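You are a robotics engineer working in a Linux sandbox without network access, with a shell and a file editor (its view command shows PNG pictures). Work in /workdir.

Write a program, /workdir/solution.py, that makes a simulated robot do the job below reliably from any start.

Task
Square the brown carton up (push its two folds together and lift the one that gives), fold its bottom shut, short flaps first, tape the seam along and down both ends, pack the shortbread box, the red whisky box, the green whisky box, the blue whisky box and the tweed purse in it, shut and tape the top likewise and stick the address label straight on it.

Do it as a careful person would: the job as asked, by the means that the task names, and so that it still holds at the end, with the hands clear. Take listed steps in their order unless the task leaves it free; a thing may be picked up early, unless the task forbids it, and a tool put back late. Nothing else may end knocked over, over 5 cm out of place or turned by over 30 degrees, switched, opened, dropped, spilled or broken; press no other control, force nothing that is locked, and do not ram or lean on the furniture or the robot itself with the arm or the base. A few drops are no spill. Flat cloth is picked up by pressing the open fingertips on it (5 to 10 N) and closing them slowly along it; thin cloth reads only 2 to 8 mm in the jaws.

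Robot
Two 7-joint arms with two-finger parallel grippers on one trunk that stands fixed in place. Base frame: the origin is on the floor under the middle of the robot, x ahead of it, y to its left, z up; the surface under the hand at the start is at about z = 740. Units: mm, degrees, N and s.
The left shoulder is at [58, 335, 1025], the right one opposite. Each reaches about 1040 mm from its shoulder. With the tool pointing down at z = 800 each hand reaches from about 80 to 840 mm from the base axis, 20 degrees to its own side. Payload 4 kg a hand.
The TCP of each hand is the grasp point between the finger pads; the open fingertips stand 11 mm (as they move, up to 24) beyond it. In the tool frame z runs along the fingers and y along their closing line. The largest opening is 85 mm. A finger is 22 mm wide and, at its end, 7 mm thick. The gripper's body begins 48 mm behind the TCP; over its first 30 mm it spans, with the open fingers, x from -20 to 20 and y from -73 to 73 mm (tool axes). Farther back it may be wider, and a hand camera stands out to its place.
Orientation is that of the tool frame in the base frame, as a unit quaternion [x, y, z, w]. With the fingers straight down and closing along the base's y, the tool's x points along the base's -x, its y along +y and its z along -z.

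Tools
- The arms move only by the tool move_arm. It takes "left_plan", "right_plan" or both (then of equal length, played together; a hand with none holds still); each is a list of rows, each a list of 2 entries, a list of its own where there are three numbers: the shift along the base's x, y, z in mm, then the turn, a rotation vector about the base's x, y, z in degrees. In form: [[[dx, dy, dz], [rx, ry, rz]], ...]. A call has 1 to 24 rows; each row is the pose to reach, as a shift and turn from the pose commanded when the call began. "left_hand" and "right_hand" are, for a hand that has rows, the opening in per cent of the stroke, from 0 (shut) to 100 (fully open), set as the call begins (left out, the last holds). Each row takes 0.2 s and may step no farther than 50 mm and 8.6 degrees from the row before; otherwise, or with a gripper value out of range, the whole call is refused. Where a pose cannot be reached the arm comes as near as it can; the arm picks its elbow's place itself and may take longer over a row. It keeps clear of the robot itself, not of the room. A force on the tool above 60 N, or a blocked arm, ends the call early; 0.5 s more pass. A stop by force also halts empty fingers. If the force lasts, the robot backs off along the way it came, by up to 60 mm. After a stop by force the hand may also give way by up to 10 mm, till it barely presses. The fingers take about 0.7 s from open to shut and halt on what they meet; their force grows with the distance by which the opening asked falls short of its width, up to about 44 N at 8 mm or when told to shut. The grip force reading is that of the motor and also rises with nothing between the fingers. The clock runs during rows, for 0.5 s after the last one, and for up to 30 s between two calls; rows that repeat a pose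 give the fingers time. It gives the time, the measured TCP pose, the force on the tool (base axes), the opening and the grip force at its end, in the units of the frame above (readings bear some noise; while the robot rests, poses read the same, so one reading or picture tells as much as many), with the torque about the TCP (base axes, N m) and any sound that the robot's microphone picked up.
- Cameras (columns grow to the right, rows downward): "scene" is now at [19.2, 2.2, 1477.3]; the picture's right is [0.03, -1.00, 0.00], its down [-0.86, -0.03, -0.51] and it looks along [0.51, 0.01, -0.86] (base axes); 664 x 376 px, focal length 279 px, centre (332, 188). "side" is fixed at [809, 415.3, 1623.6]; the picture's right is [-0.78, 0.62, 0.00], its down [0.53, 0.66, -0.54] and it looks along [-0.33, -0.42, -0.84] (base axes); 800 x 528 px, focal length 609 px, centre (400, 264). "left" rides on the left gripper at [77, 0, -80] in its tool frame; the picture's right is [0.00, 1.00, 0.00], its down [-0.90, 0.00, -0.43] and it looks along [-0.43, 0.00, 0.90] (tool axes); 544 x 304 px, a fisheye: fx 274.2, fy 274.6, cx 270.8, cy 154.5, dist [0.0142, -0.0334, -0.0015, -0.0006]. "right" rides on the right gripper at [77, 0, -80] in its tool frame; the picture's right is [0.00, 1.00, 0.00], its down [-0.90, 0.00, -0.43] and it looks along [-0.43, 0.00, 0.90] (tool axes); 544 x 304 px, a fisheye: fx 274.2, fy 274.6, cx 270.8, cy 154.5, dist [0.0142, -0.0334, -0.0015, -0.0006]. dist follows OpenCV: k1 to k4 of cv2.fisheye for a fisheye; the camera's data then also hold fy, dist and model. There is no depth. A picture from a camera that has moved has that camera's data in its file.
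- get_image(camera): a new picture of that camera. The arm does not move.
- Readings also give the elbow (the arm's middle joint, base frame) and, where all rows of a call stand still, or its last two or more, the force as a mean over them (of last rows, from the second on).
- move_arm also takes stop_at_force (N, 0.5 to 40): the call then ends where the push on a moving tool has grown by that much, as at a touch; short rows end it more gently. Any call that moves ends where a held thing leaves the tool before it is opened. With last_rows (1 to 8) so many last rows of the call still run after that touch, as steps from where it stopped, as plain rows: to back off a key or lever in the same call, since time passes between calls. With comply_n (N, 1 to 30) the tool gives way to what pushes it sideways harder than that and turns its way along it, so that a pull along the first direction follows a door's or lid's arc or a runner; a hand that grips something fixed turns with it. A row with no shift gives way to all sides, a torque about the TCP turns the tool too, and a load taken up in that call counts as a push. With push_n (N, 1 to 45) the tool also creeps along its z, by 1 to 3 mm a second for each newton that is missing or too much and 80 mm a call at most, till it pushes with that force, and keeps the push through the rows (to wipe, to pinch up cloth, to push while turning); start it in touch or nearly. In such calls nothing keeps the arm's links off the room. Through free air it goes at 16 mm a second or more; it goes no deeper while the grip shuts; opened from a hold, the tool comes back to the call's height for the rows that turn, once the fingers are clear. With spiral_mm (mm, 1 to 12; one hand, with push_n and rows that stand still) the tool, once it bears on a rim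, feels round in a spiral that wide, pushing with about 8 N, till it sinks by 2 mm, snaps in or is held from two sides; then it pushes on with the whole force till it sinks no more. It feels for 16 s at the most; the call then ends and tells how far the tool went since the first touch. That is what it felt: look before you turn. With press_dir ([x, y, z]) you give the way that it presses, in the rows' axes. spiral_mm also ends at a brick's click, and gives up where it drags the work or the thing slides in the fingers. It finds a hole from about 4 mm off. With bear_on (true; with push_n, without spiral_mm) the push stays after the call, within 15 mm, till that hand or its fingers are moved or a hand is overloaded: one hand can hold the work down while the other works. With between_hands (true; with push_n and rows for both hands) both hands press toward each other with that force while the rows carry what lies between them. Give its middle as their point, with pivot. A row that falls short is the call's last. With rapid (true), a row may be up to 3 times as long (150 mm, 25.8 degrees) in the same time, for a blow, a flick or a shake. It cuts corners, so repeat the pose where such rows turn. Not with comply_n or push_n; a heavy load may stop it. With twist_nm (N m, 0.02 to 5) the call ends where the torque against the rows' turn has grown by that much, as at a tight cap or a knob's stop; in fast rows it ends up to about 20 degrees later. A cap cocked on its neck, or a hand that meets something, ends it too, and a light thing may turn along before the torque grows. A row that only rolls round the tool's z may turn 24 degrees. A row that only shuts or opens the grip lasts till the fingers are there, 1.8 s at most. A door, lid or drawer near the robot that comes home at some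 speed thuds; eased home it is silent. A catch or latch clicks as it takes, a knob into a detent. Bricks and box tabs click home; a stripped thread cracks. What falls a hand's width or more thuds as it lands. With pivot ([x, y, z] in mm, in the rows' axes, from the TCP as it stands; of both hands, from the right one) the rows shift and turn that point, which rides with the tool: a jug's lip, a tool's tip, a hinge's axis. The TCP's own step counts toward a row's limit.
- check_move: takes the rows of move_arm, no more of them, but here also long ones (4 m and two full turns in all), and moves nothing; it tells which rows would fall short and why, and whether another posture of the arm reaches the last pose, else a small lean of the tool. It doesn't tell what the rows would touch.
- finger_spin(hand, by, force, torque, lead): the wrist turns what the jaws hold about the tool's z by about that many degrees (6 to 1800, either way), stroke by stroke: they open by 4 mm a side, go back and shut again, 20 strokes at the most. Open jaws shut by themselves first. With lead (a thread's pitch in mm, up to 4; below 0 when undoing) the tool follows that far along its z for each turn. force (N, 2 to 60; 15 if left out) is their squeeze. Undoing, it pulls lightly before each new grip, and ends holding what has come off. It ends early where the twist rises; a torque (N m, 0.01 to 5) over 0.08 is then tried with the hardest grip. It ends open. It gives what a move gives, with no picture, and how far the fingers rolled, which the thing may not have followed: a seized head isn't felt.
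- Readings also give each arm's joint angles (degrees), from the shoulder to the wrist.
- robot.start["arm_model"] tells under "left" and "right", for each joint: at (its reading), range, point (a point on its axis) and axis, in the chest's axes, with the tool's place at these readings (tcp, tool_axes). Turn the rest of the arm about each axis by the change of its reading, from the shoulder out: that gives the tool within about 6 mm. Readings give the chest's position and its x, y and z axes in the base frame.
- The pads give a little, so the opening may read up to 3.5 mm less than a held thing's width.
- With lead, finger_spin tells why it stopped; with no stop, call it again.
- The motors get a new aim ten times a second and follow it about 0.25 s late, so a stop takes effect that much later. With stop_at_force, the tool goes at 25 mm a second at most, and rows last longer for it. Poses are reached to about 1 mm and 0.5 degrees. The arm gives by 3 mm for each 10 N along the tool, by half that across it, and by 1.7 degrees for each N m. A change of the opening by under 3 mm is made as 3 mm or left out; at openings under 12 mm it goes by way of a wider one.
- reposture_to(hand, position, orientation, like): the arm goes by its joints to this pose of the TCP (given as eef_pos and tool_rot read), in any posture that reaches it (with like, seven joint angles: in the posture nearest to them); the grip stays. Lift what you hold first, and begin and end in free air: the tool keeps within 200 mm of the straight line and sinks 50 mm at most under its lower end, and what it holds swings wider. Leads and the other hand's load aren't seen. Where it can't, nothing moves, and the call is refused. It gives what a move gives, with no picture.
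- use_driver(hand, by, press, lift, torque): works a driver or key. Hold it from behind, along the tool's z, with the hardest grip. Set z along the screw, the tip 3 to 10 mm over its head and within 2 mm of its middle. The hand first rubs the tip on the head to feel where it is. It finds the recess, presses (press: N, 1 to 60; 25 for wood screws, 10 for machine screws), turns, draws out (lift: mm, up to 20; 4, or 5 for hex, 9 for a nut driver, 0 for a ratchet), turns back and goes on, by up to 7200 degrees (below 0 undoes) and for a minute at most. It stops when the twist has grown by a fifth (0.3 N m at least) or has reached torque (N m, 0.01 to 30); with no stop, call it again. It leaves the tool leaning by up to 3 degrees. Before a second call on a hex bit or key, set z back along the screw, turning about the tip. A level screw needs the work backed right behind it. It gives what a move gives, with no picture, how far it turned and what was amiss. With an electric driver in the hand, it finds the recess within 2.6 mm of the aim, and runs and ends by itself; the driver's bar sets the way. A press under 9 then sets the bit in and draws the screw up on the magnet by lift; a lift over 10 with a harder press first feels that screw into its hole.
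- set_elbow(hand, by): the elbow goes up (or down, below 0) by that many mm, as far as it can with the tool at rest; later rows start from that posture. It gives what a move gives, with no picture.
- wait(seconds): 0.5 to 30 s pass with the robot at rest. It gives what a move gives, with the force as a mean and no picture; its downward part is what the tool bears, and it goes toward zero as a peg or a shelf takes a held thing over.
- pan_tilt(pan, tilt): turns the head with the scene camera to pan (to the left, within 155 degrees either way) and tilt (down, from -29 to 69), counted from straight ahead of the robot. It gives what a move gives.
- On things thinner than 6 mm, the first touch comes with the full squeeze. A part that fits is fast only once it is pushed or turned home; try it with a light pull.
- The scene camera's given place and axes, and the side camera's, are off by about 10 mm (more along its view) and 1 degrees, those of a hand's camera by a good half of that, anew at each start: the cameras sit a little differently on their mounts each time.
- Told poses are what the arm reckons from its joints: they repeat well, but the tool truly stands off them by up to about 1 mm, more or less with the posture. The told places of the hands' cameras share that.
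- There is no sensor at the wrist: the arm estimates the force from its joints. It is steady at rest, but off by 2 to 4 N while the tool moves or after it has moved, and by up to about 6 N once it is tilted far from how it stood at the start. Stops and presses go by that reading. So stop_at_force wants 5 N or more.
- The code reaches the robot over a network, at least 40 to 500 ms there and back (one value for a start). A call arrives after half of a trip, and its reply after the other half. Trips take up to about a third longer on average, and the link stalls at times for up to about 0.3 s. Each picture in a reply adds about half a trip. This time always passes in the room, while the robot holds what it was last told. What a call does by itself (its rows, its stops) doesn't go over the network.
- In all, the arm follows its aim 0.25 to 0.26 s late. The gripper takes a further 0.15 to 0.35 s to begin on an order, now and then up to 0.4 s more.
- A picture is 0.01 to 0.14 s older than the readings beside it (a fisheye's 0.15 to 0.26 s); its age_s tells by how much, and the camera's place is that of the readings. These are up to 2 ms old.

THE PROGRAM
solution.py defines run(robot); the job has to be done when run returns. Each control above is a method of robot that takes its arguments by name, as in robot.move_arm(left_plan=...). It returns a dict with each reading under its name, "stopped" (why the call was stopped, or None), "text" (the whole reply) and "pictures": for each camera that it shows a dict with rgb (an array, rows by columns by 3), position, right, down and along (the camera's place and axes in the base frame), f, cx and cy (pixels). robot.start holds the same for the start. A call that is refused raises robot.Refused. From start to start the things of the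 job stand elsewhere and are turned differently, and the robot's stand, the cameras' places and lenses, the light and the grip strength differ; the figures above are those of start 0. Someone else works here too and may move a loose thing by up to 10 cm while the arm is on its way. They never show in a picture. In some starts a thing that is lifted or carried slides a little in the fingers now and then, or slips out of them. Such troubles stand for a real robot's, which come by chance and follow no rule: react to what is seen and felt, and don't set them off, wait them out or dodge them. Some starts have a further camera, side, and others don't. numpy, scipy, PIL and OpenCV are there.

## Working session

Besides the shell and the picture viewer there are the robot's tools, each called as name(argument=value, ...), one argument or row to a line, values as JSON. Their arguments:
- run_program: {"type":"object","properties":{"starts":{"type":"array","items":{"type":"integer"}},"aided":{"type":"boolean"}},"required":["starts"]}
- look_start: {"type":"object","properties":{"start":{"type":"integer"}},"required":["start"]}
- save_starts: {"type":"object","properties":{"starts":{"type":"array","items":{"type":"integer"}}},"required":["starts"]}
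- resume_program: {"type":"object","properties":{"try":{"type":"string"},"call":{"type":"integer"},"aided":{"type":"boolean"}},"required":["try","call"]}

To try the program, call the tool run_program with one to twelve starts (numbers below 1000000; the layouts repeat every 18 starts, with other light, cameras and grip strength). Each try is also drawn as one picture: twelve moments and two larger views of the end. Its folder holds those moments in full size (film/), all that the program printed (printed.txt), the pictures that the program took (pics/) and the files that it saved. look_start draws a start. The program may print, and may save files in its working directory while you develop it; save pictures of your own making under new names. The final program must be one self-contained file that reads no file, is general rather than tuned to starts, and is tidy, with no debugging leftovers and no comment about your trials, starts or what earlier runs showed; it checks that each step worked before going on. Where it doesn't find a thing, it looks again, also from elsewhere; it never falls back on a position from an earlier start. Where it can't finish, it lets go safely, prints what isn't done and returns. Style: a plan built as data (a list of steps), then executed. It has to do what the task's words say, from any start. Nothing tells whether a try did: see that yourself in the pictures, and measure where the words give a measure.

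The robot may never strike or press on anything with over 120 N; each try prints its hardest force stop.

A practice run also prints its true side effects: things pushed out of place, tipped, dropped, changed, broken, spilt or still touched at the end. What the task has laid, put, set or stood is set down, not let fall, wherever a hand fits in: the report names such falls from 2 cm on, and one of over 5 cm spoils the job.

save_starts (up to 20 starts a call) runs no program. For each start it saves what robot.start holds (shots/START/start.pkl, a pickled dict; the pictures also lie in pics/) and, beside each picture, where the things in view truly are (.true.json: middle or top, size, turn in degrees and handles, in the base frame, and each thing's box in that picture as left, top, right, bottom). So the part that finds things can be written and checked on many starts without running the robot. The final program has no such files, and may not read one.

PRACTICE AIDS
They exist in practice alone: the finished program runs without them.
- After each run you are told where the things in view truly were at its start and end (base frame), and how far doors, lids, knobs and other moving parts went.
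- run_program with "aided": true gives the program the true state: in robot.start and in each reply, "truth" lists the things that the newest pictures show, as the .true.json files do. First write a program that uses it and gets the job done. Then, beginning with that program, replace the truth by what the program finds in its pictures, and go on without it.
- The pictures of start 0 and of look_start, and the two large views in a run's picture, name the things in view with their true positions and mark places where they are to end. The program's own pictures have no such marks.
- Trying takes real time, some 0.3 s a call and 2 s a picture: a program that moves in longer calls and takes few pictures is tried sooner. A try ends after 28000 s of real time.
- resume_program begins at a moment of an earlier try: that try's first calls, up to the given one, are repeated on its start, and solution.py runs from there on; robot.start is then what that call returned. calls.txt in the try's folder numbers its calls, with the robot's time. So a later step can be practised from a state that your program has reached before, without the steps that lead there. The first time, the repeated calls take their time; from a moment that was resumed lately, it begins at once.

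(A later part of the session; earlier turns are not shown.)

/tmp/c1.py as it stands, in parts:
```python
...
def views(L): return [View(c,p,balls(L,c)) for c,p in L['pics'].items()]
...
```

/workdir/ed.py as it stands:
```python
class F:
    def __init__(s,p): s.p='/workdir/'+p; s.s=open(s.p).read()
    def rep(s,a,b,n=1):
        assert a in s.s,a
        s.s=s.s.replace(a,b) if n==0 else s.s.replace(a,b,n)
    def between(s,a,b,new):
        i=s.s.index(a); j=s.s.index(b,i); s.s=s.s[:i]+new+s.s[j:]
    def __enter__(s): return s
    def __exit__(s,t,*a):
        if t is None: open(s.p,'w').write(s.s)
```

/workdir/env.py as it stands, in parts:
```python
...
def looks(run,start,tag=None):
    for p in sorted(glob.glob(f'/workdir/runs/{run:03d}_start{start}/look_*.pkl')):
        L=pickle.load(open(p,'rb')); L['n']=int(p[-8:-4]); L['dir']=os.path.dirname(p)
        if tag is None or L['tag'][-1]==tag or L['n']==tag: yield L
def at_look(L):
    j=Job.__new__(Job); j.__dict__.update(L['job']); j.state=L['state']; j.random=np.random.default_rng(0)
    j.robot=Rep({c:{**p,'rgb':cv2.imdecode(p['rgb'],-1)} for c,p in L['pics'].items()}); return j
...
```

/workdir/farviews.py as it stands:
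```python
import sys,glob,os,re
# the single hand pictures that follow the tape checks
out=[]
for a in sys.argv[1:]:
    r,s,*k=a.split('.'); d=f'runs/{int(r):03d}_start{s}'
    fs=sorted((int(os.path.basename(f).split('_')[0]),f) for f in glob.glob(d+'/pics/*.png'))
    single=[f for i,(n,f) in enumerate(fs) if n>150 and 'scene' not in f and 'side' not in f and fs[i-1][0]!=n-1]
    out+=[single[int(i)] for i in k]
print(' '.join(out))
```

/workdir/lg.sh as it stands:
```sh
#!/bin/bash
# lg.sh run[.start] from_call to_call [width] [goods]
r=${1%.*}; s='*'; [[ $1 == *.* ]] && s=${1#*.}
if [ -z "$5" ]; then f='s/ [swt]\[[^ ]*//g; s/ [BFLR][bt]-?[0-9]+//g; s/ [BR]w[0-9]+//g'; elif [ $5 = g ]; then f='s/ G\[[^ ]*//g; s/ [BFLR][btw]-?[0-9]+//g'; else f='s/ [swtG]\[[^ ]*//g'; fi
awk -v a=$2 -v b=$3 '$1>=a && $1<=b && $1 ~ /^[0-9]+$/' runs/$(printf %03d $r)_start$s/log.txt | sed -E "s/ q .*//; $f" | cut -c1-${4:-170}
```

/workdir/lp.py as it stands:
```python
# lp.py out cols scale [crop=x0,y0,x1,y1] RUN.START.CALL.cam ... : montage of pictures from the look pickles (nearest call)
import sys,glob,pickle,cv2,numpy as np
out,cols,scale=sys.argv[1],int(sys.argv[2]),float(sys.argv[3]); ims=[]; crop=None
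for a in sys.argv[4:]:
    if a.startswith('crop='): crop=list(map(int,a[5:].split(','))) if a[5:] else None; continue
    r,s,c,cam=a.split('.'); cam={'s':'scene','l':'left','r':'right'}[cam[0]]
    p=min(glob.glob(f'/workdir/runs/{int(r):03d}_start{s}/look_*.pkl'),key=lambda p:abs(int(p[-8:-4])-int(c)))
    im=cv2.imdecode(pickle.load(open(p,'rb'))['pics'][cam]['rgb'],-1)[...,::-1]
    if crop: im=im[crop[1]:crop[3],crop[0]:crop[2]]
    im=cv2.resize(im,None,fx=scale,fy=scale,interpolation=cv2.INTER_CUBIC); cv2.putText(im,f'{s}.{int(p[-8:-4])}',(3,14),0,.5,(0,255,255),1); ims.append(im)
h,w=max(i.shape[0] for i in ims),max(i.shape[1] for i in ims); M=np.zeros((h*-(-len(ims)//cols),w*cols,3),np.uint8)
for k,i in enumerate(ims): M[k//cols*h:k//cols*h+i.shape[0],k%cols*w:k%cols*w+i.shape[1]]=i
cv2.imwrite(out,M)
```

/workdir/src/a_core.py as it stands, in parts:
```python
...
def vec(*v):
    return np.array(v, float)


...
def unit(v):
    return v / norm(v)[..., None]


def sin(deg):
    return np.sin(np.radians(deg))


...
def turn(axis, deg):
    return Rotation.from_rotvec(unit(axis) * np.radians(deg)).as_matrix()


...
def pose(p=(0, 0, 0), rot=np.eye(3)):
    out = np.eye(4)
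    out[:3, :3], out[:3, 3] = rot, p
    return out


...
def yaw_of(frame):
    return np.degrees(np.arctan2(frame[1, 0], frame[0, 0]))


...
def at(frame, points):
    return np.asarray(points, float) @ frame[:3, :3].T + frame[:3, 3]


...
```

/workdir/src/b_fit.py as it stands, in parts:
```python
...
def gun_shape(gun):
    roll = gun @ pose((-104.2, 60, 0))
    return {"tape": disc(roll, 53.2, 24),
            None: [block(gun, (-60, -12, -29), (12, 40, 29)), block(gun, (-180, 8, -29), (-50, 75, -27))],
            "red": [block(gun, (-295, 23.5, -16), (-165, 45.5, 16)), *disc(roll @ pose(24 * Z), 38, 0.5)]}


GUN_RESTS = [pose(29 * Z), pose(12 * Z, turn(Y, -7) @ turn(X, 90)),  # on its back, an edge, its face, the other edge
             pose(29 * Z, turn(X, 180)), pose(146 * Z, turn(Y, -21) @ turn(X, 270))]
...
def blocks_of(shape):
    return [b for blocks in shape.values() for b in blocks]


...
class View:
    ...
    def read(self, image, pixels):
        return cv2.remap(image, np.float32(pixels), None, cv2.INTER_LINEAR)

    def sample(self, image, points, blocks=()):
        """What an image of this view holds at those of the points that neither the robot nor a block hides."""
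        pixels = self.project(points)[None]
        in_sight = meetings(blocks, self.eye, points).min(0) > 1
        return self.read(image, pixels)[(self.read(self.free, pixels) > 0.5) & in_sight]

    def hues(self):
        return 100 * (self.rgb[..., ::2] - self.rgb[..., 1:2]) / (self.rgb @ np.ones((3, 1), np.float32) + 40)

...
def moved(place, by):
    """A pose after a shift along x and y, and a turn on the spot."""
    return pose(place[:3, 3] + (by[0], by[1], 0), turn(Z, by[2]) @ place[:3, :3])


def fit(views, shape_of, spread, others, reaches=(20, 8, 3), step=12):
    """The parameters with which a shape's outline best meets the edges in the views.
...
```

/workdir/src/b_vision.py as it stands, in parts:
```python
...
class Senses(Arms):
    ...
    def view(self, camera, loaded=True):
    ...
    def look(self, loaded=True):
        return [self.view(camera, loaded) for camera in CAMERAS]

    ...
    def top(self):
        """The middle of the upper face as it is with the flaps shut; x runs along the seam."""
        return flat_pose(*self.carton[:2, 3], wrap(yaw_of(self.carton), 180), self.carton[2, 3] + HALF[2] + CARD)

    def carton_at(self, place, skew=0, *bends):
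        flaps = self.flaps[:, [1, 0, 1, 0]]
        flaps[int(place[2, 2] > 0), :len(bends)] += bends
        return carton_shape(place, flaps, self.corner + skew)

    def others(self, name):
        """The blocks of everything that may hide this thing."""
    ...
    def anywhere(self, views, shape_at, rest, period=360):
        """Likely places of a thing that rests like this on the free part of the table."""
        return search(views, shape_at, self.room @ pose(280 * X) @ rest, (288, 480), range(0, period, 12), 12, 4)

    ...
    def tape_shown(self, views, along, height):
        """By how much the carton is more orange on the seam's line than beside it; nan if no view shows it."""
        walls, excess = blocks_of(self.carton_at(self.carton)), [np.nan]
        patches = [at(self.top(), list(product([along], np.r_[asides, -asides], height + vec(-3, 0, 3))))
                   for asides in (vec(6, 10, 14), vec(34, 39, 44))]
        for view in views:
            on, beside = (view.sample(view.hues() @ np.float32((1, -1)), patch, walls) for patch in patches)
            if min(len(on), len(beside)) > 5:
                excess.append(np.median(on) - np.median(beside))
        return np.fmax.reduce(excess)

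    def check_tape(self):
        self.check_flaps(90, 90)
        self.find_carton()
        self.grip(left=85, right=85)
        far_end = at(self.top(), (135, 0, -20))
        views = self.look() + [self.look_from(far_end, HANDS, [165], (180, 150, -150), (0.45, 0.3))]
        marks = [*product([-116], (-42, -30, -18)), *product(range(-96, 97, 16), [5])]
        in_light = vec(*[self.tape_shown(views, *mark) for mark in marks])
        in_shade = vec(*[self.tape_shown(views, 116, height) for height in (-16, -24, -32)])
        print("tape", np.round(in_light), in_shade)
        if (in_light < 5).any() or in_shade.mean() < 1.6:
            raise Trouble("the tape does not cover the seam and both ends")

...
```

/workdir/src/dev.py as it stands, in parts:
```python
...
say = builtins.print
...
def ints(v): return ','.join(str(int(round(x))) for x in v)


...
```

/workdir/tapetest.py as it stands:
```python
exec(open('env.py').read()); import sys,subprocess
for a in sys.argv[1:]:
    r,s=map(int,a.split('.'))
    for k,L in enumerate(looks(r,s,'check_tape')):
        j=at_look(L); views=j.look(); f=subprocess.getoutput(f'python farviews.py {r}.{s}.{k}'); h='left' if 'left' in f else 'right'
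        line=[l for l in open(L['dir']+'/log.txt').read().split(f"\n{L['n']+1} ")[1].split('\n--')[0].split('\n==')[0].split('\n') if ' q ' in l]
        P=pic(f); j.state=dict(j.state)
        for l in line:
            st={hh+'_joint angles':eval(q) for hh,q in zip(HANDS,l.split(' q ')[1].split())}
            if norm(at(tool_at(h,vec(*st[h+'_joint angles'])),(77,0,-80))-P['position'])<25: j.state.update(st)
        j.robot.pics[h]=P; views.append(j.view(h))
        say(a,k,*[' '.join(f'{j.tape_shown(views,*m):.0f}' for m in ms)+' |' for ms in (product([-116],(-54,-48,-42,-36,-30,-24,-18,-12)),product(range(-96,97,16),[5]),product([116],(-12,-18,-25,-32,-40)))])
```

View /workdir/runs/072_start68/film.png

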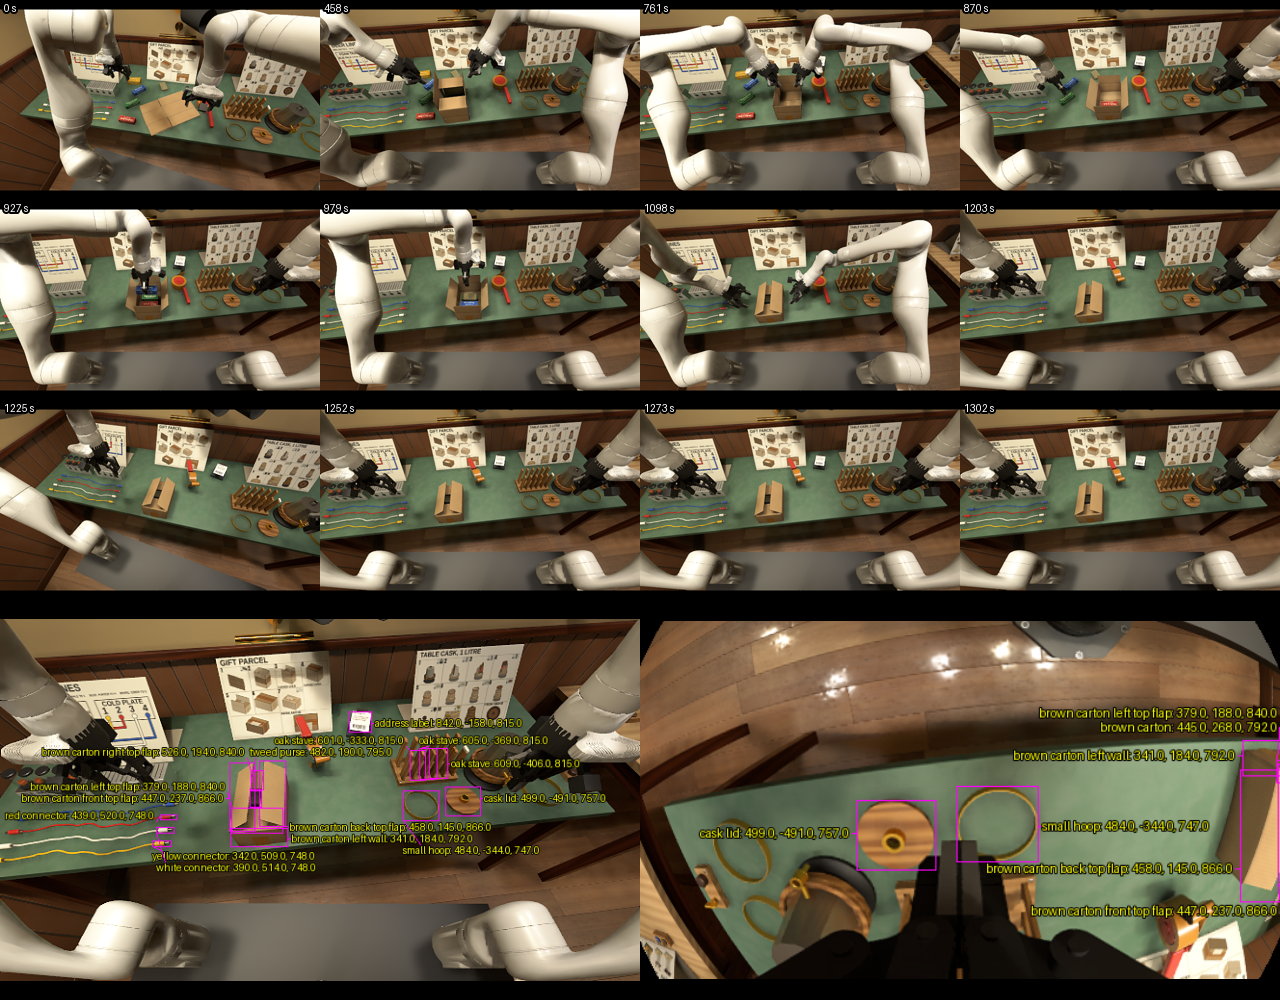

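```bash
cd /workdir && ls runs/072_start63/pics | grep side; ./lg.sh 72.63 565 584 200 | cut -c1-220; grep -n "GUN_RESTS" src/*.py; sed -n '/^def gun_blocks/,/^def label/p' src/*.py | head -60
```

```text
000_side.json
000_side.png
590_side.json
590_side.png
623_side.json
623_side.png
640_side.json
640_side.png
661_side.json
661_side.png
566 l330,400,1080 F-1,-1,-1 w85 r766,-137,775 F0,0,-1 w44 C[503,239,792]y1t90 G[647,-123,767]y179t176 
567 l330,400,1080 F-1,-1,-1 w85 r767,-138,777 F-1,0,2 w22 C[503,239,792]y1t90 G[648,-120,774]y178t167 
568 l330,400,1080 F-1,0,0 w85 r645,-139,1081 F1,-1,-5 w22 C[503,239,792]y1t90 G[598,-140,941]y-162t113 Lw88 
569 l330,400,1080 F0,0,0 w85 r628,-139,1131 F0,0,-6 w22 C[503,239,792]y1t90 G[576,-136,992]y-167t114 Lw88 
570 l330,400,1080 F0,0,0 w85 r627,-139,1132 F1,-2,-5 w22 C[503,239,792]y1t90 G[578,-137,992]y-166t113 Lw88 
571 l330,400,1080 F0,0,-1 w85 r429,-224,1018 F0,2,18 w29 C[503,239,792]y1t90 G[437,-242,876]y-96t90 
572 l331,399,1080 F0,-2,0 w85 r384,-214,948 F4,-4,-1 w44 C[503,239,792]y1t90 G[361,-302,826]y-106t88 ['stopped in row 12 (right hand): the force on the tool passed its limit at 64 N (the readings are 
573 l330,400,1080 F0,-1,-1 w85 r382,-212,949 F0,0,6 w38 C[503,239,792]y1t90 G[366,-304,827]y-106t93 
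574 l330,400,1080 F0,-1,-1 w85 r382,-213,997 F1,0,-2 w29 C[503,239,792]y1t90 G[372,-274,847]y-107t95 
581 l330,400,1080 F2,-1,-1 w85 r445,-76,1014 F1,-2,-2 w0 C[502,241,792]y2t90 G[514,-28,789]y-148t90 Lw88 ['stopped (right hand): the held thing left the tool']
582 l330,400,1080 F2,-1,-1 w85 r445,-77,1013 F0,-2,-1 w0 C[502,241,792]y2t90 G[514,-28,789]y-148t90 Lw88 
583 l330,400,1080 F2,-1,-1 w85 r445,-77,1013 F0,-2,-2 w0 C[502,241,792]y2t90 G[514,-28,789]y-148t90 Lw88 
src/b_fit.py:39:GUN_RESTS = [pose(29 * Z), pose(12 * Z, turn(Y, -7) @ turn(X, 90)),  # on its back, an edge, its face, the other edge
src/b_vision.py:127:        self.gun = self.find("tape gun", gun_shape, self.gun, within, rests=GUN_RESTS * self.gun_fell)[0]
src/c_job.py:416:        self.gun, self.gun_fell = self.gun_stage() @ GUN_RESTS[0], True
def gun_blocks(gun):
    return [block(gun, (-295, 24, -29), (-160, 45, 20)), block(gun, (-60, -12, -29), (12, 50, 29)),
            block(gun, (-158, 35, -29), (-50, 85, 29)), block(gun, (-135, 8, -29), (-75, 112, 29))]


def gun_balls(grip):
    balls = vec((0, 4, 0, 30), (-50, 30, 0, 36), (-104, 60, 0, 58), (-235, 34, 0, 18), (-283, 34, 0, 18))
    return np.c_[at(inv(grip), balls[:, :3]), balls[:, 3]]


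def over_seam(top, along, height, pitch, aside=0):
    """The gun's pose with its roller at this place over the seam, along which it runs towards the robot."""
    return pose(at(top, (along, -aside, height)), axes(-top[:3, 1], -top[:3, 0] * cos(pitch) - Z * sin(pitch)))


def tape_way(top):
    """The roller's places, roughly: beside the carton, up its far wall, along the seam, down the near wall and away."""
    table = TABLE - top[2, 3]
    return [(30, table + 165, 85, 135), (138, table + 135, 72, 112), (140, -38, 56), (125, 14, 56), (102, 14, 86),
            (-5, 12, 86), (-108, 12, 100), (-134, -9, 158), (-122, -46, 158), (-142, -40, 120), (-140, 40, 110)]


GUN_GRIP = pose((-184, 34.5, -1), axes(vec(-sin(20), 0, -cos(20)), -X))
PACKING = {  # counted from the middle of the top: where along the seam a thing goes down, where it ends, its floor
    "shortbread box": (-39, -39, -100.5), "red whisky box": (32, -16, -104), "green whisky box": (39, 39, -100.5),
    "blue whisky box": (-38, -38, -65), "tweed purse": (30, 30, -65)}
FOLDED = 89, 53  # the angles at which the short and the long flaps rest once they have been folded
LABEL_YAWS = (-20, -30, -45, -60, -75)  # the directions in which a hand may come to the label
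TAPING = [(Job.keep_taping_room,), (Job.take_gun,), (Job.tape_ready,), (Job.hold_seam,), (Job.tape,),
          (Job.put_gun_away,), (Job.check_tape,)]

PLAN = [  # steps, each with its actions; a step that goes wrong is begun again
    ("find the things", (Job.survey,)),
    ("square the carton up", (Job.lay_flat,), (Job.square_up,), (Job.check_square,)),
    ("turn its bottom up", (Job.roll_over, 90, (20, 27, 35, 45), (-45, -30, -15, -5))),
    ("fold the short bottom flaps", (Job.bend, False, (0, 100), 1), (Job.check_flaps, 50, 0)),
    ("crease them", (Job.bend, False, (0, 152), 20), (Job.check_flaps, 89, 0, 0.15)),
    ("turn the bottom seam lengthwise", (Job.place_for_tape, (65, 80), 20)),
    ("fold the long bottom flaps", (Job.bend, True, (0, 91), 8), (Job.check_flaps, *FOLDED)),
    ("tape the bottom", *TAPING),
    ("lay the carton on its side", (Job.roll_over, -90, (20, 27, 35), (-75, -60, -45))),
    ("stand it upright", (Job.roll_over, -90, (20, 27, 35, 42), (-85, -75, -60), 8)),
    ("spread the long top flaps", (Job.bend, True, (0, -60), 4), (Job.check_flaps, 0, -33)),
    *[(f"pack the {name}", (Job.take_thing, name), (Job.put_thing, name)) for name in GOODS],
    ("fold the top shut", (Job.shut_top,), (Job.check_flaps, *FOLDED)),
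    ("turn the top seam lengthwise", (Job.place_for_tape, (50, 65), 10)),
    ("tape the top", (Job.leave_label_free,), *TAPING),
    ("turn the parcel for the label", (Job.place_for_label,)),
    ("stick the label on", (Job.take_label,), (Job.stick_label,)),
    ("put the gun back", (Job.put_gun_back,)),
    ("check the label", (Job.check_label,)),
]


def carry_out(job, step, actions, tries=4):
    job.setbacks = 0
    for _ in range(tries):
        try:
            for action, *arguments in actions:
                action(job, *arguments)
```

View /workdir/runs/072_start63/film.png

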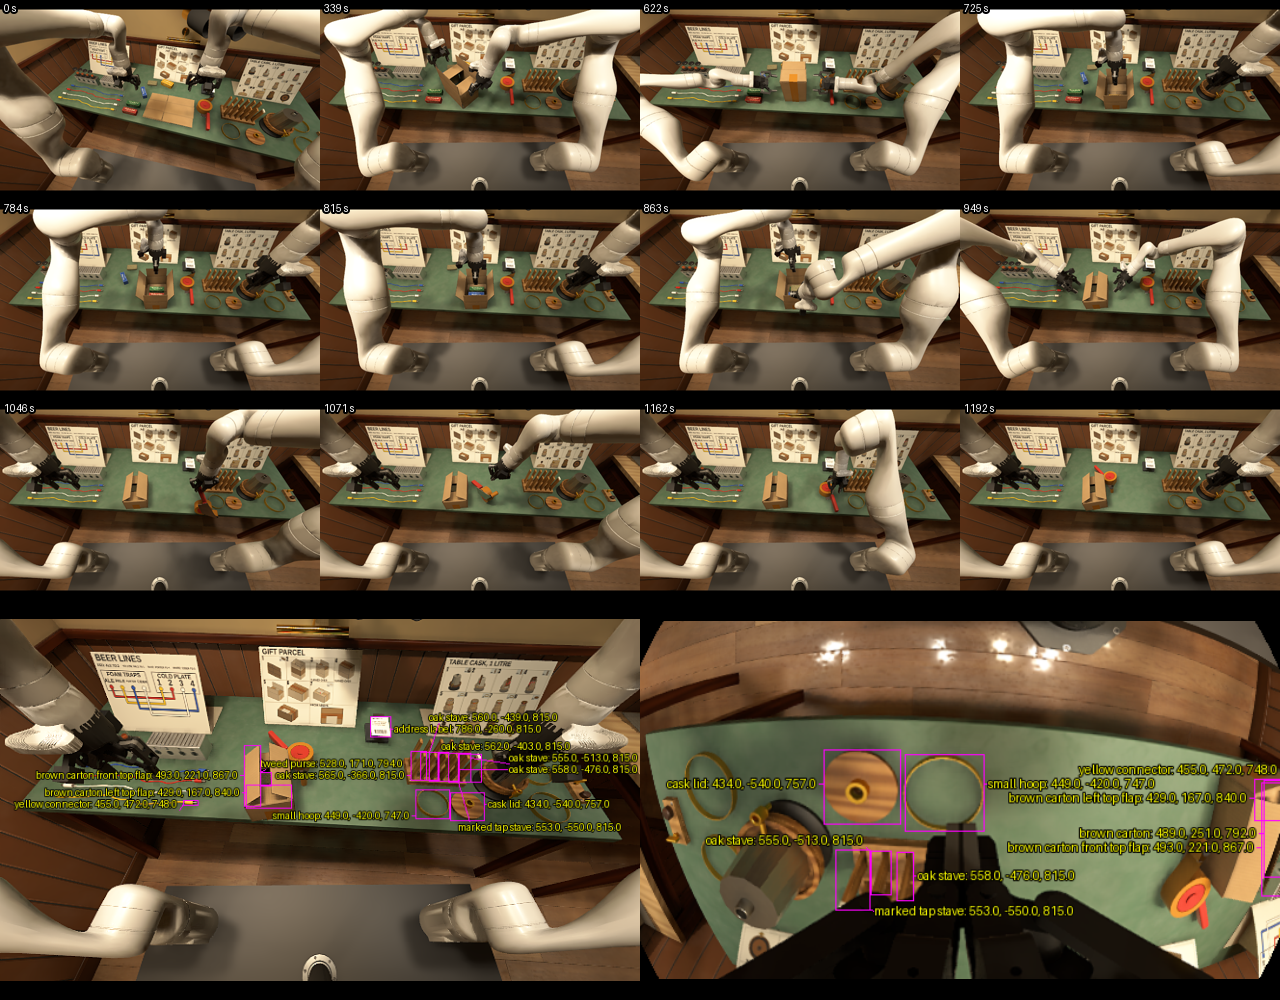

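```bash
cd /workdir && ./lg.sh 72.63 596 630 200 | cut -c1-200 | sed -E 's/l330,400,1080 F[-0-9,]+ w85 //'; sed -n '/def back_off/,/^def gun_blocks/p' src/c_job.py; sed -n '/^def carry_out/,$p' src/c_job.py; sed -n 30,75p src/b_fit.py
```

```text
596 r618,33,768 F0,-2,-1 w54 C[502,241,792]y2t90 G[514,-28,789]y-148t90 Lw88 
597 r619,33,772 F-2,-2,4 w36 C[502,241,792]y2t90 G[522,-36,792]y-142t98 Lw88 
598 r514,-31,1079 F0,-1,-4 w34 C[502,241,792]y2t90 G[454,-49,952]y-159t97 Lw88 
599 r498,-41,1135 F1,-2,-5 w34 C[502,241,792]y2t90 G[440,-63,1007]y-156t96 Lw88 
600 r499,-40,1135 F0,-2,-4 w34 C[502,241,792]y2t90 G[441,-62,1007]y-156t96 Lw88 
601 r545,-217,1134 F1,-3,-5 w34 C[502,241,792]y2t90 G[602,-232,1005]y-14t90 Lw88 
602 r371,-220,944 F-1,-1,6 w34 C[502,241,792]y2t90 G[452,-224,827]y-3t90 
603 r389,-230,807 F0,-3,5 w34 C[502,241,792]y2t90 G[509,-197,790]y3t27 
604 r389,-230,806 F1,-2,-3 w55 C[502,241,792]y2t90 G[510,-207,780]y1t11 
605 r400,-269,892 F0,-2,-1 w55 C[502,241,792]y2t90 G[508,-220,769]y7t0 
606 r330,-400,1080 F1,-2,0 w55 C[502,241,792]y2t90 
611 r330,-400,1080 F1,-2,0 w42 C[502,241,792]y2t90 
612 r749,-344,994 F0,-2,-2 w42 C[502,241,792]y2t90 
613 r557,-162,873 F1,-1,0 w42 C[502,241,792]y2t90 G[508,-220,769]y7t0 
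614 r469,-244,859 F0,-2,-2 w42 C[502,241,792]y2t90 G[508,-220,769]y7t0 
618 r469,-243,767 F-1,-2,0 w42 C[502,241,792]y2t90 G[510,-220,769]y7t0 
619 r470,-243,767 F-1,-2,0 w22 C[502,241,792]y2t90 G[510,-219,769]y7t0 
620 r604,-169,927 F0,-3,-5 w22 C[502,241,792]y2t90 G[638,-191,902]y-54t63 
621 r635,-169,1028 F-1,-2,-6 w22 C[502,241,792]y2t90 G[658,-191,993]y-67t75 
625 l330,401,1080 F1,-1,-2 w85 r613,-12,1073 F-2,2,-1 w0 C[489,251,792]y8t90 G[683,103,769]y-143t0 Lw88 ['heard: thud', 'stopped (right hand): the held thing left the tool']
626 r614,-16,1073 F-1,-3,-2 w0 C[489,251,792]y8t90 G[683,104,769]y-142t0 Lw88 
627 r614,-16,1073 F-1,-3,-2 w0 C[489,251,792]y8t90 G[683,104,769]y-142t0 Lw88 
630 r614,-16,1073 F-1,-3,-2 w0 C[489,251,792]y8t90 G[683,104,769]y-142t0 Lw88 
    def back_off(self):
        """Lifts the hands clear after a mishap, with what they still hold."""
        for h in HANDS:
            empty = self.state[h + "_gripper_force"] < 4 or self.in_hand is not None and self.width(h) < 10
            if self.load[h] and empty:
                self.load[h], self.in_hand, self.gun_fell = [], None, self.in_hand is not None
            self.aim[h] = self.tool(h)
            if not self.load[h] and 1.5 < self.width(h) < 12:
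                self.move(**{h: self.aim[h], h + "_width": 24}, hold=3, may_stop=True)
            clear = TABLE + (370 if self.load[h] and self.in_hand is not None else 260)
            rise = np.clip(clear - self.aim[h][2, 3], 0, 200)
            self.move(**{h: raised(self.aim[h], rise)}, step=15, may_stop=True)

    def let_go(self):
        """Puts down what is held and takes the hands away."""
        if self.in_hand is not None:
            self.return_gun()
        for h in HANDS:
            if self.load[h]:
                down = TABLE + 25 - self.aim[h][2, 3]
                self.move(**{h: raised(self.aim[h], down)}, stop_at_force=8, may_stop=True)
                self.load[h] = []
                self.grip(**{h: self.width(h) + 12})
        self.back_off()
        self.park(*HANDS)


def label_grip(side, yaw, margin=7):
    """The hand's pose on the label's near left corner, with this margin to the plate that it lies on."""
    ahead = turn(Z, yaw) @ vec(cos(6), 0, -sin(6))
    return tip_pose(vec(-32 - margin + 11 * sin(yaw), 15, -1), axes(ahead, side * np.cross(Z, ahead)))


def gun_blocks(gun):
def carry_out(job, step, actions, tries=4):
    job.setbacks = 0
    for _ in range(tries):
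        try:
            for action, *arguments in actions:
                action(job, *arguments)
            return True
        except Moved as news:
            print(f"{step}: {news}")
        except (Trouble, job.robot.Refused) as trouble:
            print(f"{step}: {trouble}")
            job.setbacks += 1
            job.back_off()
    return False


def run(robot):
    job = Job(robot)
    for k, (step, *actions) in enumerate(PLAN):
        if not carry_out(job, step, actions):
            carry_out(job, "let go", [(Job.let_go,)], 2)
            print("Not done:", "; ".join(step for step, *_ in PLAN[k:]))
            return
    print("The parcel is packed, taped and labelled.")


def gun_shape(gun):
    roll = gun @ pose((-104.2, 60, 0))
    return {"tape": disc(roll, 53.2, 24),
            None: [block(gun, (-60, -12, -29), (12, 40, 29)), block(gun, (-180, 8, -29), (-50, 75, -27))],
            "red": [block(gun, (-295, 23.5, -16), (-165, 45.5, 16)), *disc(roll @ pose(24 * Z), 38, 0.5)]}


GUN_RESTS = [pose(29 * Z), pose(12 * Z, turn(Y, -7) @ turn(X, 90)),  # on its back, an edge, its face, the other edge
             pose(29 * Z, turn(X, 180)), pose(146 * Z, turn(Y, -21) @ turn(X, 270))]


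def label_shape(label, droop=0):
    """The label's x runs along it. Held at its near end, it droops by this angle at the far one."""
    hinge, strips = label @ pose(-57 * X), []
    for length, part in ((24, 0), (24, 0.6), (24, 0.28), (42, 0.12)):
        hinge = hinge @ pose(rot=turn(Y, droop * part))
        strips.append(block(hinge, (0, -38, -0.2), (length, 38, 0.2)))
        hinge = hinge @ pose(length * X)
    return {"white": strips}


def table_shape(room):
    return {"table": [block(room, (7, -1105, -1), (705, 1025, 0))]}


def box_shape(name, place):
    half = vec(*GOODS[name]) / 2 - vec(4, 2.5, 5) * ("purse" in name)  # the purse's edges are round
    return {name.split()[0]: [block(place, -half, half)]}


def blocks_of(shape):
    return [b for blocks in shape.values() for b in blocks]


def edge_points(half, step):
    """Points along the edges of a block, in its own frame, and the edges' directions."""
    points, ways = [], []
    for k in np.flatnonzero(half > 3):
        n = int(np.ceil(2 * half[k] / step))
        for corner in product(*[(0,) if i == k else (-h, h) for i, h in enumerate(half)]):
            points.append(corner + np.outer((2 * np.arange(n) + 1) / n - 1, half * np.eye(3)[k]))
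            ways.append(np.tile(np.eye(3)[k], (n, 1)))
    return np.concatenate(points), np.concatenate(ways)
```

```bash
cd /workdir && sed -n '/^class View/,/^def fit/p' src/b_fit.py
```

```text
class View:
    """A picture and its camera. The balls cover the robot, whose pixels are left out."""

    def __init__(self, name, picture, balls, mount, gain):
        self.name, self.mount, self.maps = name, mount, {}
        self.told = pose(picture["position"], axes(vec(*picture["along"]), vec(*picture["right"])))
        self.focal, self.centre = vec(picture["f"], picture.get("fy", picture["f"])), vec(picture["cx"], picture["cy"])
        self.fisheye = picture.get("dist")
        self.rgb = cv2.GaussianBlur(np.float32(picture["rgb"] * gain), (0, 0), 0.6)
        self.free = np.zeros(self.rgb.shape[:2], np.float32)
        self.free[3:-3, 3:-3] = 1
        for ball in balls[at(inv(self.told), balls[:, :3])[:, 2] > 0]:
            cv2.fillConvexPoly(self.free, cv2.convexHull(np.int32(self.project(ball[:3] + AROUND * ball[3]))), 0)

    @property
    def eye(self):
        return (self.told @ self.mount)[:3, 3]

    def project(self, points):
        p = at(inv(self.told @ self.mount), points)
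        aside = np.hypot(p[..., 0], p[..., 1]) + 1e-9
        if self.fisheye is None:
            scale = 1 / np.maximum(p[..., 2], aside / 20)
        else:
            angle = np.arctan2(aside, p[..., 2])
            scale = angle / aside * np.where(angle < 1.08, np.polyval([*self.fisheye[::-1], 1], angle ** 2), 1.2)
        return p[..., :2] * scale[..., None] * self.focal + self.centre - 0.5

    def read(self, image, pixels):
        return cv2.remap(image, np.float32(pixels), None, cv2.INTER_LINEAR)

    def sample(self, image, points, blocks=()):
        """What an image of this view holds at those of the points that neither the robot nor a block hides."""
        pixels = self.project(points)[None]
        in_sight = meetings(blocks, self.eye, points).min(0) > 1
        return self.read(image, pixels)[(self.read(self.free, pixels) > 0.5) & in_sight]

    def hues(self):
        return 100 * (self.rgb[..., ::2] - self.rgb[..., 1:2]) / (self.rgb @ np.ones((3, 1), np.float32) + 40)

    def likeness(self, colour):
        """For each pixel, from 0 to 1, whether it has this colour, in light or in shade."""
        if colour not in self.maps:
            pale, deep, tolerance = (np.float32(v) for v in COLOURS[colour])
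            light, hue = self.rgb @ np.ones(3, np.float32), self.hues() - pale
            hue -= np.clip(hue @ (deep - pale) / norm(deep - pale) ** 2, 0, 1)[..., None] * (deep - pale)
            bright = np.clip((light - 380) / 100 if colour == "white" else light / 40, 0, 1)
            self.maps[colour] = bright / (1 + ((hue[..., 0] ** 2 + hue[..., 1] ** 2) / tolerance ** 2) ** 2)
        return self.maps[colour]

    def outline(self, shape, others, step):
        """Points where a colour of the shape ends in this view: their block, place in it, and outward direction."""
        blocks = blocks_of(shape)
        colours = np.array([str(c) for c, part in shape.items() for _ in part] + ["None"] * (len(others) + 1))
        found = []
        for k, (into, half) in enumerate(blocks):
            local, ways = edge_points(half, step)
            facing = np.sign(local) * at(into, self.eye) > half
            on_rim = ((facing & (ways == 0)).sum(1) == 1) & (colours[k] != "None")
            outward = unit(np.cross(local - at(into, self.eye), ways))
            outward *= np.sign((outward * local).sum(1))[:, None]
            found.append(np.c_[np.full(len(local), k), local, at(inv(into), local), outward @ into[:3, :3]][on_rim])
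        found = np.concatenate(found)
        index, points, outward = found[:, 0].astype(int), found[:, 4:7], found[:, 7:]
        pixel = norm(points - self.eye)[:, None] / self.focal[0]
        keep = self.read(self.free, self.project(points)[None])[0] > 0.5
        for aside in (-1.5, 0.1, 1, 2.5, 5):
            parts = meetings(blocks + others, self.eye, (points + outward * pixel * aside)[keep])
            same = (colours[parts.argmin(0)] == colours[index[keep]]) & np.isfinite(parts.min(0))
            keep[keep] = same if aside < 0 else ~same & ((parts.min(0) > 1) | (aside > 2))
        return index[keep], found[keep, 1:4], points[keep], outward[keep], colours[index[keep]]

    def edges(self, points, outward, colours, reach):
        """The pixels, within reach (mm) of these points, where their colours end; the normals; how clear each is."""
        pixels = self.project(points)
        normals = unit(self.project(points + 0.2 * outward) - pixels)
        span = np.clip(reach * self.focal[0] / norm(points - self.eye), 2.5, 45)
        steps = np.arange(-np.ceil(span.max()) - 5, np.ceil(span.max()) + 5.1, 0.5)
        lines = pixels[:, None] + normals[:, None] * steps[:, None]
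        beside = [lines + k * normals[:, None, ::-1] * (1, -1) for k in (-1.2, 0, 1.2)]
        tones = np.mean([self.read(self.rgb, b) for b in beside], 0)
        like = np.zeros(lines.shape[:2])
        for colour in set(colours):
            these = colours == colour
            like[these] = np.mean([self.read(self.likeness(colour), b[these]) for b in beside], 0)
        like = ndimage.uniform_filter1d(like, 5, 1)
        change = np.roll(tones, -2, 1) - np.roll(tones, 2, 1)
        change = norm(change - 0.7 * change.mean(2, keepdims=True))
        faint = 2 + 0.06 * tones.mean(2)
        clear = np.maximum(0, np.roll(like, 5, 1) - 0.8 * np.roll(like, -5, 1)) * change / (change + faint)
        peak = (change >= np.roll(change, 1, 1)) & (change > np.roll(change, -1, 1))
        merit = clear * peak * np.maximum(0, 1 - (steps / span[:, None]) ** 4)
        rows, best = np.arange(len(points)), merit.argmax(1).clip(1, len(steps) - 2)
        before, top, after = (change[rows, best + k] for k in (-1, 0, 1))
        finer = np.clip(0.25 * (after - before) / (2 * top - before - after + 1e-9), -0.3, 0.3)
        return lines[rows, best] + normals * finer[:, None], normals, merit[rows, best]


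def moved(place, by):
    """A pose after a shift along x and y, and a turn on the spot."""
    return pose(place[:3, 3] + (by[0], by[1], 0), turn(Z, by[2]) @ place[:3, :3])


def fit(views, shape_of, spread, others, reaches=(20, 8, 3), step=12):
```

```bash
cd /workdir && cat > t1.py <<'E'
exec(open('env.py').read()); import sys
for a in sys.argv[1:]:
    r,s=map(int,a.split('.'))
    for k,L in enumerate(looks(r,s,'check_tape')):
        j=at_look(L); v=j.look()[0]; walls=blocks_of(j.carton_at(j.carton)); out=[]
        for h in (-42,-30,-18):
            P=[at(j.top(), list(product([-116], np.r_[a_, -a_], h + vec(-3, 0, 3)))) for a_ in (vec(6, 10, 14), vec(34, 39, 44))]
            out.append([ints(np.median(v.sample(v.rgb,p,walls),0)) for p in P])
        say(a,k,ints(j.top()[:2,3]),round(yaw_of(j.top())),out)
E
python t1.py 72.66 69.37 69.12 68.17 2>&1 | tail -14
```

```text
72.66 0 407,-26 26 [['84,51,16', '82,59,34'], ['87,53,17', '81,59,34'], ['88,54,16', '83,59,33']]
72.66 1 376,2 26 [['96,69,35', '84,61,37'], ['97,68,34', '85,63,39'], ['97,65,31', '87,64,39']]
72.66 2 376,1 26 [['87,60,28', '74,52,29'], ['88,60,27', '76,54,31'], ['88,57,23', '78,56,32']]
72.66 3 376,0 26 [['87,60,28', '74,53,30'], ['87,59,27', '77,55,31'], ['88,57,24', '79,55,30']]
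69.37 0 458,89 8 [['100,73,48', '99,73,47'], ['101,73,47', '100,74,48'], ['103,70,38', '101,75,48']]
69.37 1 459,92 10 [['102,62,21', '99,73,47'], ['103,61,20', '100,73,47'], ['102,60,19', '101,74,48']]
69.37 2 444,152 -1 [['97,61,24', '91,67,42'], ['98,61,25', '94,69,43'], ['98,61,24', '96,70,44']]
69.12 0 400,-27 24 [['104,64,22', '99,72,44'], ['106,64,22', '101,74,44'], ['105,63,20', '102,75,45']]
69.12 1 376,-10 26 [['101,67,30', '88,64,39'], ['103,67,29', '91,66,40'], ['102,64,26', '93,67,41']]
68.17 0 425,3 24 [['75,46,15', '73,53,30'], ['76,46,15', '74,53,29'], ['76,45,13', '76,54,30']]
68.17 1 389,58 25 [['74,49,21', '71,50,29'], ['75,49,21', '72,52,30'], ['75,47,17', '74,53,29']]
```

```bash
cd /workdir && python - <<'E'
from ed import F
with F('src/b_vision.py') as f:
    f.rep('''            on, beside = (view.sample(view.hues() @ np.float32((1, -1)), patch, walls) for patch in patches)
            if min(len(on), len(beside)) > 5:
                excess.append(np.median(on) - np.median(beside))
''','''            tones = [view.sample(view.rgb, patch, walls) for patch in patches]
            if min(map(len, tones)) > 5:
                red, green, blue = vec(*[np.median(patch, 0) for patch in tones]).T
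                orange, light = 100 * (red - blue), red + green + blue + 40
                excess.append(orange[0] / light.min() - orange[1] / light[1])  # the tape's gloss is not counted
''')
    f.rep("if (in_light < 5).any()","if (in_light < 3.5).any()")
E
python mk.py >/dev/null; python tapetest.py 72.66 69.37 69.11 68.17 69.41 63.11 2>&1 | tail -20
```

```text
72.66 0 10 12 13 13 13 13 13 15 | 21 21 21 21 22 21 21 22 22 22 22 22 21 | 7 7 6 6 6 |
72.66 1 7 6 6 7 7 7 8 35 | 19 19 20 20 21 20 21 21 21 22 22 21 24 | 11 11 10 10 7 |
72.66 2 8 8 8 8 8 9 9 36 | 19 20 20 20 21 20 21 21 22 21 22 22 23 | 12 11 10 10 5 |
72.66 3 7 7 7 7 7 7 7 35 | 19 20 20 21 21 20 21 21 21 21 22 21 23 | 11 12 9 10 7 |
69.37 0 0 0 0 0 1 2 6 15 | 20 20 21 21 21 21 21 20 21 21 21 21 23 | 0 -0 0 8 15 |
69.37 1 8 13 16 17 17 17 17 18 | 20 21 21 21 21 21 21 20 21 21 22 21 21 | 13 13 13 13 13 |
69.37 2 12 12 12 12 12 12 12 13 | 19 20 20 20 20 21 21 21 21 22 22 22 25 | 13 12 11 11 13 |
69.11 0 0 0 2 7 14 17 18 18 | 21 21 21 22 22 22 22 22 22 23 22 22 20 | 9 9 8 8 8 |
69.11 1 9 13 15 16 17 17 18 19 | 21 21 22 21 22 22 22 21 22 22 22 22 21 | 9 9 9 8 8 |
69.11 2 14 15 15 15 15 16 16 18 | 20 20 21 21 21 21 21 21 21 22 22 22 23 | 12 11 11 11 13 |
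68.17 0 9 11 12 12 12 12 13 15 | 21 22 21 21 22 22 20 21 22 21 21 22 22 | 10 10 10 9 9 |
68.17 1 14 12 8 8 7 8 9 24 | 21 20 19 20 20 20 20 21 21 21 21 21 21 | 10 11 10 10 7 |
69.41 0 9 14 15 16 16 17 17 17 | 21 21 21 21 22 22 22 21 22 23 22 22 24 | 4 4 4 4 4 |
69.41 1 12 13 13 14 14 14 15 15 | 20 20 21 21 21 21 22 21 22 22 22 22 25 | 13 12 12 11 7 |
63.11 0 10 13 15 15 15 15 15 16 | 21 21 23 21 22 22 22 21 22 22 22 22 22 | 7 6 6 4 4 |
63.11 1 8 12 15 16 16 15 15 14 | 21 21 23 21 22 22 22 22 22 22 22 22 20 | 7 6 6 5 5 |
63.11 2 13 14 15 15 15 15 14 16 | 21 20 21 21 21 22 22 22 22 22 22 22 23 | 9 9 9 9 9 |
```

```bash
cd /workdir && ./lg.sh 72.68 548 620 200 | grep -o "G\[[^ ]*" | uniq -c; ls runs/072_start68/look_05[5-9]* ; python lp.py v/a.png 2 2 crop=250,50,450,220 72.68.554.s crop=344,134,544,304 72.68.554.r; ls runs/072_start68/pics | grep side.png; sed -n '/^def fit/,/^def viewpoint/p' src/b_fit.py | head -80
```

```text
      1 G[611,-150,769]y8t0
      1 G[643,-136,915]y-47t63
      1 G[660,-133,994]y-61t74
      1 G[565,49,1035]y-150t88
      2 G[725,41,800]y-162t90
runs/072_start68/look_0558.pkl
runs/072_start68/look_0561.pkl
runs/072_start68/look_0582.pkl
runs/072_start68/look_0585.pkl
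000_side.png
652_side.png
def fit(views, shape_of, spread, others, reaches=(20, 8, 3), step=12):
    """The parameters with which a shape's outline best meets the edges in the views.

    Also gives the share of the outline that was met, and how uncertain each parameter stays."""
    def misses(values):
        frames = inv(np.array([into for into, _ in blocks_of(shape_of(values))]))
        out = []
        for view, index, local, pixels, normals, blur, _ in marks:
            points = np.einsum("nij,nj->ni", frames[index, :3, :3], local) + frames[index, :3, 3]
            out.append(((view.project(points) - pixels) * normals).sum(1) / blur)
        return np.concatenate(out)

    values, spread = np.zeros(len(spread)), vec(*spread)
    for reach in reaches:
        shape, marks = shape_of(values), []
        for view in views:
            index, local, points, outward, colours = view.outline(shape, others, step)
            if len(index):
                pixels, normals, clear = view.edges(points, outward, colours, reach)
                blur = 0.5 + 0.6 * view.focal[0] / norm(points - view.eye)
                marks.append((view, index, local, pixels, normals, blur, clear))
        if not marks:
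            return values, 0, spread
        clear, miss = np.concatenate([m[-1] for m in marks]), misses(values)
        slopes = np.array([(misses(values + nudge) - miss) / 0.01 for nudge in 0.01 * np.eye(len(values))]).T
        change = 0 * values
        for tolerance in np.geomspace(reach, max(1, reach / 6), 8):
            weights = clear * (clear > 0.08) / (1 + ((miss + slopes @ change) / tolerance) ** 2) ** 2 / 3
            normal = slopes.T * weights @ slopes + np.diag(spread ** -2)
            change = -np.linalg.solve(normal, slopes.T * weights @ miss + values / spread ** 2)
        values = values + change
    met = (clear > 0.08) & (np.abs(misses(values)) < 2.5)
    return values, met.sum() / (len(met) + 5), np.sqrt(np.diag(inv(normal)))


def search(views, shape_at, centre, span, turns, step=10, count=3):
    """The places round a centre at which the views best show a shape's colours, and not around it."""
    shape, marks = shape_at(pose(rot=centre[:3, :3])), {}
    for colour in filter(None, shape):
        inner = np.concatenate([at(inv(into), edge_points(half, 20)[0] * np.maximum(0, 1 - 6 / half))
                                for into, half in shape[colour]])
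        inner = inner[np.unique(inner // 16, axis=0, return_index=True)[1]]
        covers = [b for other in shape if other != colour for b in shape[other]]
        inner = inner[meetings(covers, 1e4 * Z, inner).min(0) >= meetings(shape[colour], 1e4 * Z, inner).min(0)]
        ring = np.concatenate([inner + 30 * way for way in (X, -X, Y, -Y)])
        ring = ring[distance_to(blocks_of(shape), ring) > 12]
        mix = np.random.default_rng(0).permutation
        marks[colour] = np.r_[np.resize(mix(inner), (80, 3)), np.resize(mix(ring), (40, 3))]
    spots = centre[:3, 3] + vec(*product(*[np.arange(-s, s + 1, step) for s in span], [0]))
    scores = np.zeros((len(turns), len(spots)))
    for view, colour in product(views, marks):
        votes = (view.likeness(colour) - 0.5) * view.free
        for row, angle in zip(scores, turns):
            pixels = view.project(spots[:, None] + marks[colour] @ turn(Z, angle).T)
            row += view.read(votes, pixels) @ np.repeat((1, -0.7), (80, 40))
    places = []
    for _ in range(count):
        i, j = np.unravel_index(scores.argmax(), scores.shape)
        places.append(pose(spots[j], turn(Z, turns[i]) @ centre[:3, :3]))
        scores[np.ix_(np.abs(vec(*turns) - turns[i]) < 25, norm(spots - spots[j]) < 35)] = -np.inf
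    return places
```

View /workdir/v/a.png

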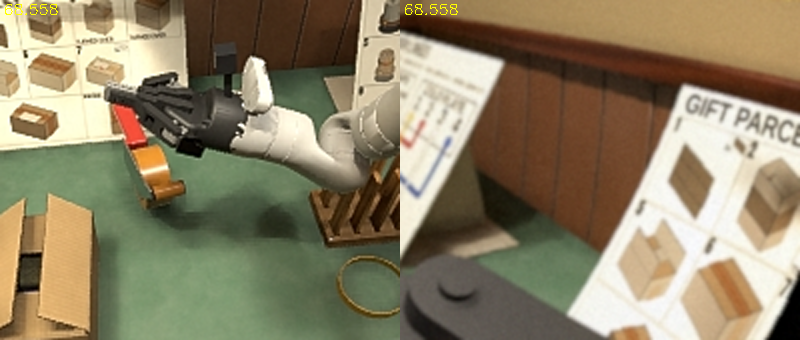

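```bash
cd /workdir && cat env.py | head -50; cat > t2.py <<'E'
exec(open('env.py').read()); import sys,time
Ls=[L for L in looks(72,68,'find_gun') if L['n']>550]
say([L['n'] for L in Ls])
L=Ls[-1]; j=at_look(L); views=j.look()
def propped(gun, rise=0, pitch=0):
    hub=at(gun,(-104,60,0))
    return pose(hub+rise*Z, turn(unit(np.cross(Z,gun[:3,0])),pitch)) @ pose(-hub) @ gun
sh=lambda p,*v: gun_shape(propped(p,*v))
for k,rest in enumerate(GUN_RESTS):
  for pitch in (0,15,30,45):
    r=propped(rest, 0 if k==3 else 104*sin(pitch), pitch); t=time.time()
    gs=j.anywhere([views[0],views[-1]],sh,r); out=[]
    for g in gs:
        v,share,doubt=fit(views,lambda v: sh(moved(g,v),*v[3:]),(20,20,10,8,8),j.others('tape gun'))
        P=propped(moved(g,v),*v[3:]); out.append((round(share,2),ints(at(P,(-127,50,0))),round(yaw_of(P)),ints(v[3:])))
    say(k,pitch,max(out),round(time.time()-t,1))
E
python t2.py 2>&1 | tail -20
```

```text
# exec this: the dev build's names, and jb(run,start,step) = a Job from a saved state
import os,pickle,glob,json
_d=os.getcwd(); os.chdir('/tmp'); exec(open('/workdir/solution.py').read()); os.chdir(_d); print=say; LOG=open('/dev/null','w')
def jb(run,start,step):
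    j=Job.__new__(Job); j.__dict__.update(pickle.load(open(f'/workdir/runs/{run:03d}_start{start}/st_{step}.pkl','rb'))); j.random=np.random.default_rng(0); return j
LAY=json.load(open('/workdir/layouts.json'))
def lj(k,packed=False):
    s=Job.__new__(Job); lay=LAY[str(k)]; s.room=np.array(lay['room']); get=lambda n:[t for t in lay['truth'] if t['name']==n]
    s.state=pickle.load(open(f'/workdir/shots/{k}/start.pkl','rb')); s.load={h:[] for h in HANDS}; s.in_hand=s.carton=None; s.flaps=np.zeros((2,2)); s.corner=90; s.random=np.random.default_rng(0)
    g=get("red tape gun"); g=flat_pose(*g[0]["centre"][:2],g[0]["yaw"]) if g else s.room@pose((225,-290,0)); s.gun=np.array(lay['gun']) if 'gun' in lay else g@pose((142,-51,29))
    l=get("address label")[0]; s.label=flat_pose(*l["centre"][:2],l["yaw"]+90,815); w=sorted(get("whisky box"),key=lambda t:t.get("colour",0))
    s.things={} if packed else {n:flat_pose(*t["centre"][:2],t["yaw"],t["centre"][2]) for n,t in zip(GOODS,get("shortbread box")+w+get("tweed purse"))}
    return s
MOCK=True
class Rep:
    def __init__(s,pics): s.pics=pics; s.n=0
    def get_image(s,camera): return {'pictures':s.pics}
def looks(run,start,tag=None):
    for p in sorted(glob.glob(f'/workdir/runs/{run:03d}_start{start}/look_*.pkl')):
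        L=pickle.load(open(p,'rb')); L['n']=int(p[-8:-4]); L['dir']=os.path.dirname(p)
        if tag is None or L['tag'][-1]==tag or L['n']==tag: yield L
def at_look(L):
    j=Job.__new__(Job); j.__dict__.update(L['job']); j.state=L['state']; j.random=np.random.default_rng(0)
    j.robot=Rep({c:{**p,'rgb':cv2.imdecode(p['rgb'],-1)} for c,p in L['pics'].items()}); return j
Senses.look=_look
def pic(f): return {**json.load(open(f[:-4]+'.json')),'rgb':cv2.imread(f)[...,::-1]}
[]
Traceback (most recent call last):
  File "/workdir/t2.py", line 4, in <module>
    L=Ls[-1]; j=at_look(L); views=j.look()
      ~~^^^^
IndexError: list index out of range
```

```bash
cd /workdir && sed -i "s/looks(72,68,'find_gun')/looks(72,68)/" t2.py && python t2.py 2>&1 | tail -20
```

```text
[558, 561, 582, 585, 602, 605]
0 0 (np.float64(0.0), '646,701,769', -102, '0,0') 4.4
0 15 (np.float64(0.0), '630,685,802', -102, '0,0') 4.3
0 30 (np.float64(0.0), '606,682,832', -66, '0,0') 4.2
0 45 (np.float64(0.0), '596,647,859', -30, '0,0') 4.2
1 0 (np.float64(0.0), '649,658,786', -126, '0,0') 3.9
1 15 (np.float64(0.34), '685,33,813', -164, '-6,1') 4.1
1 30 (np.float64(0.0), '602,650,851', -126, '0,0') 3.9
1 45 (np.float64(0.0), '571,612,879', -126, '0,0') 4.1
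2 0 (np.float64(0.0), '661,675,769', -114, '0,0') 4.2
2 15 (np.float64(0.33), '743,8,795', -140, '-3,-10') 4.2
2 30 (np.float64(0.0), '651,691,832', -102, '0,0') 4.0
2 45 (np.float64(0.0), '593,612,859', -78, '0,0') 4.1
3 0 (np.float64(0.0), '642,657,794', -126, '0,0') 4.2
3 15 (np.float64(0.59), '715,37,799', -160, '-2,2') 4.3
3 30 (np.float64(0.57), '717,37,797', -160, '-4,-12') 4.0
3 45 (np.float64(0.0), '634,669,811', -114, '0,0') 4.2
```

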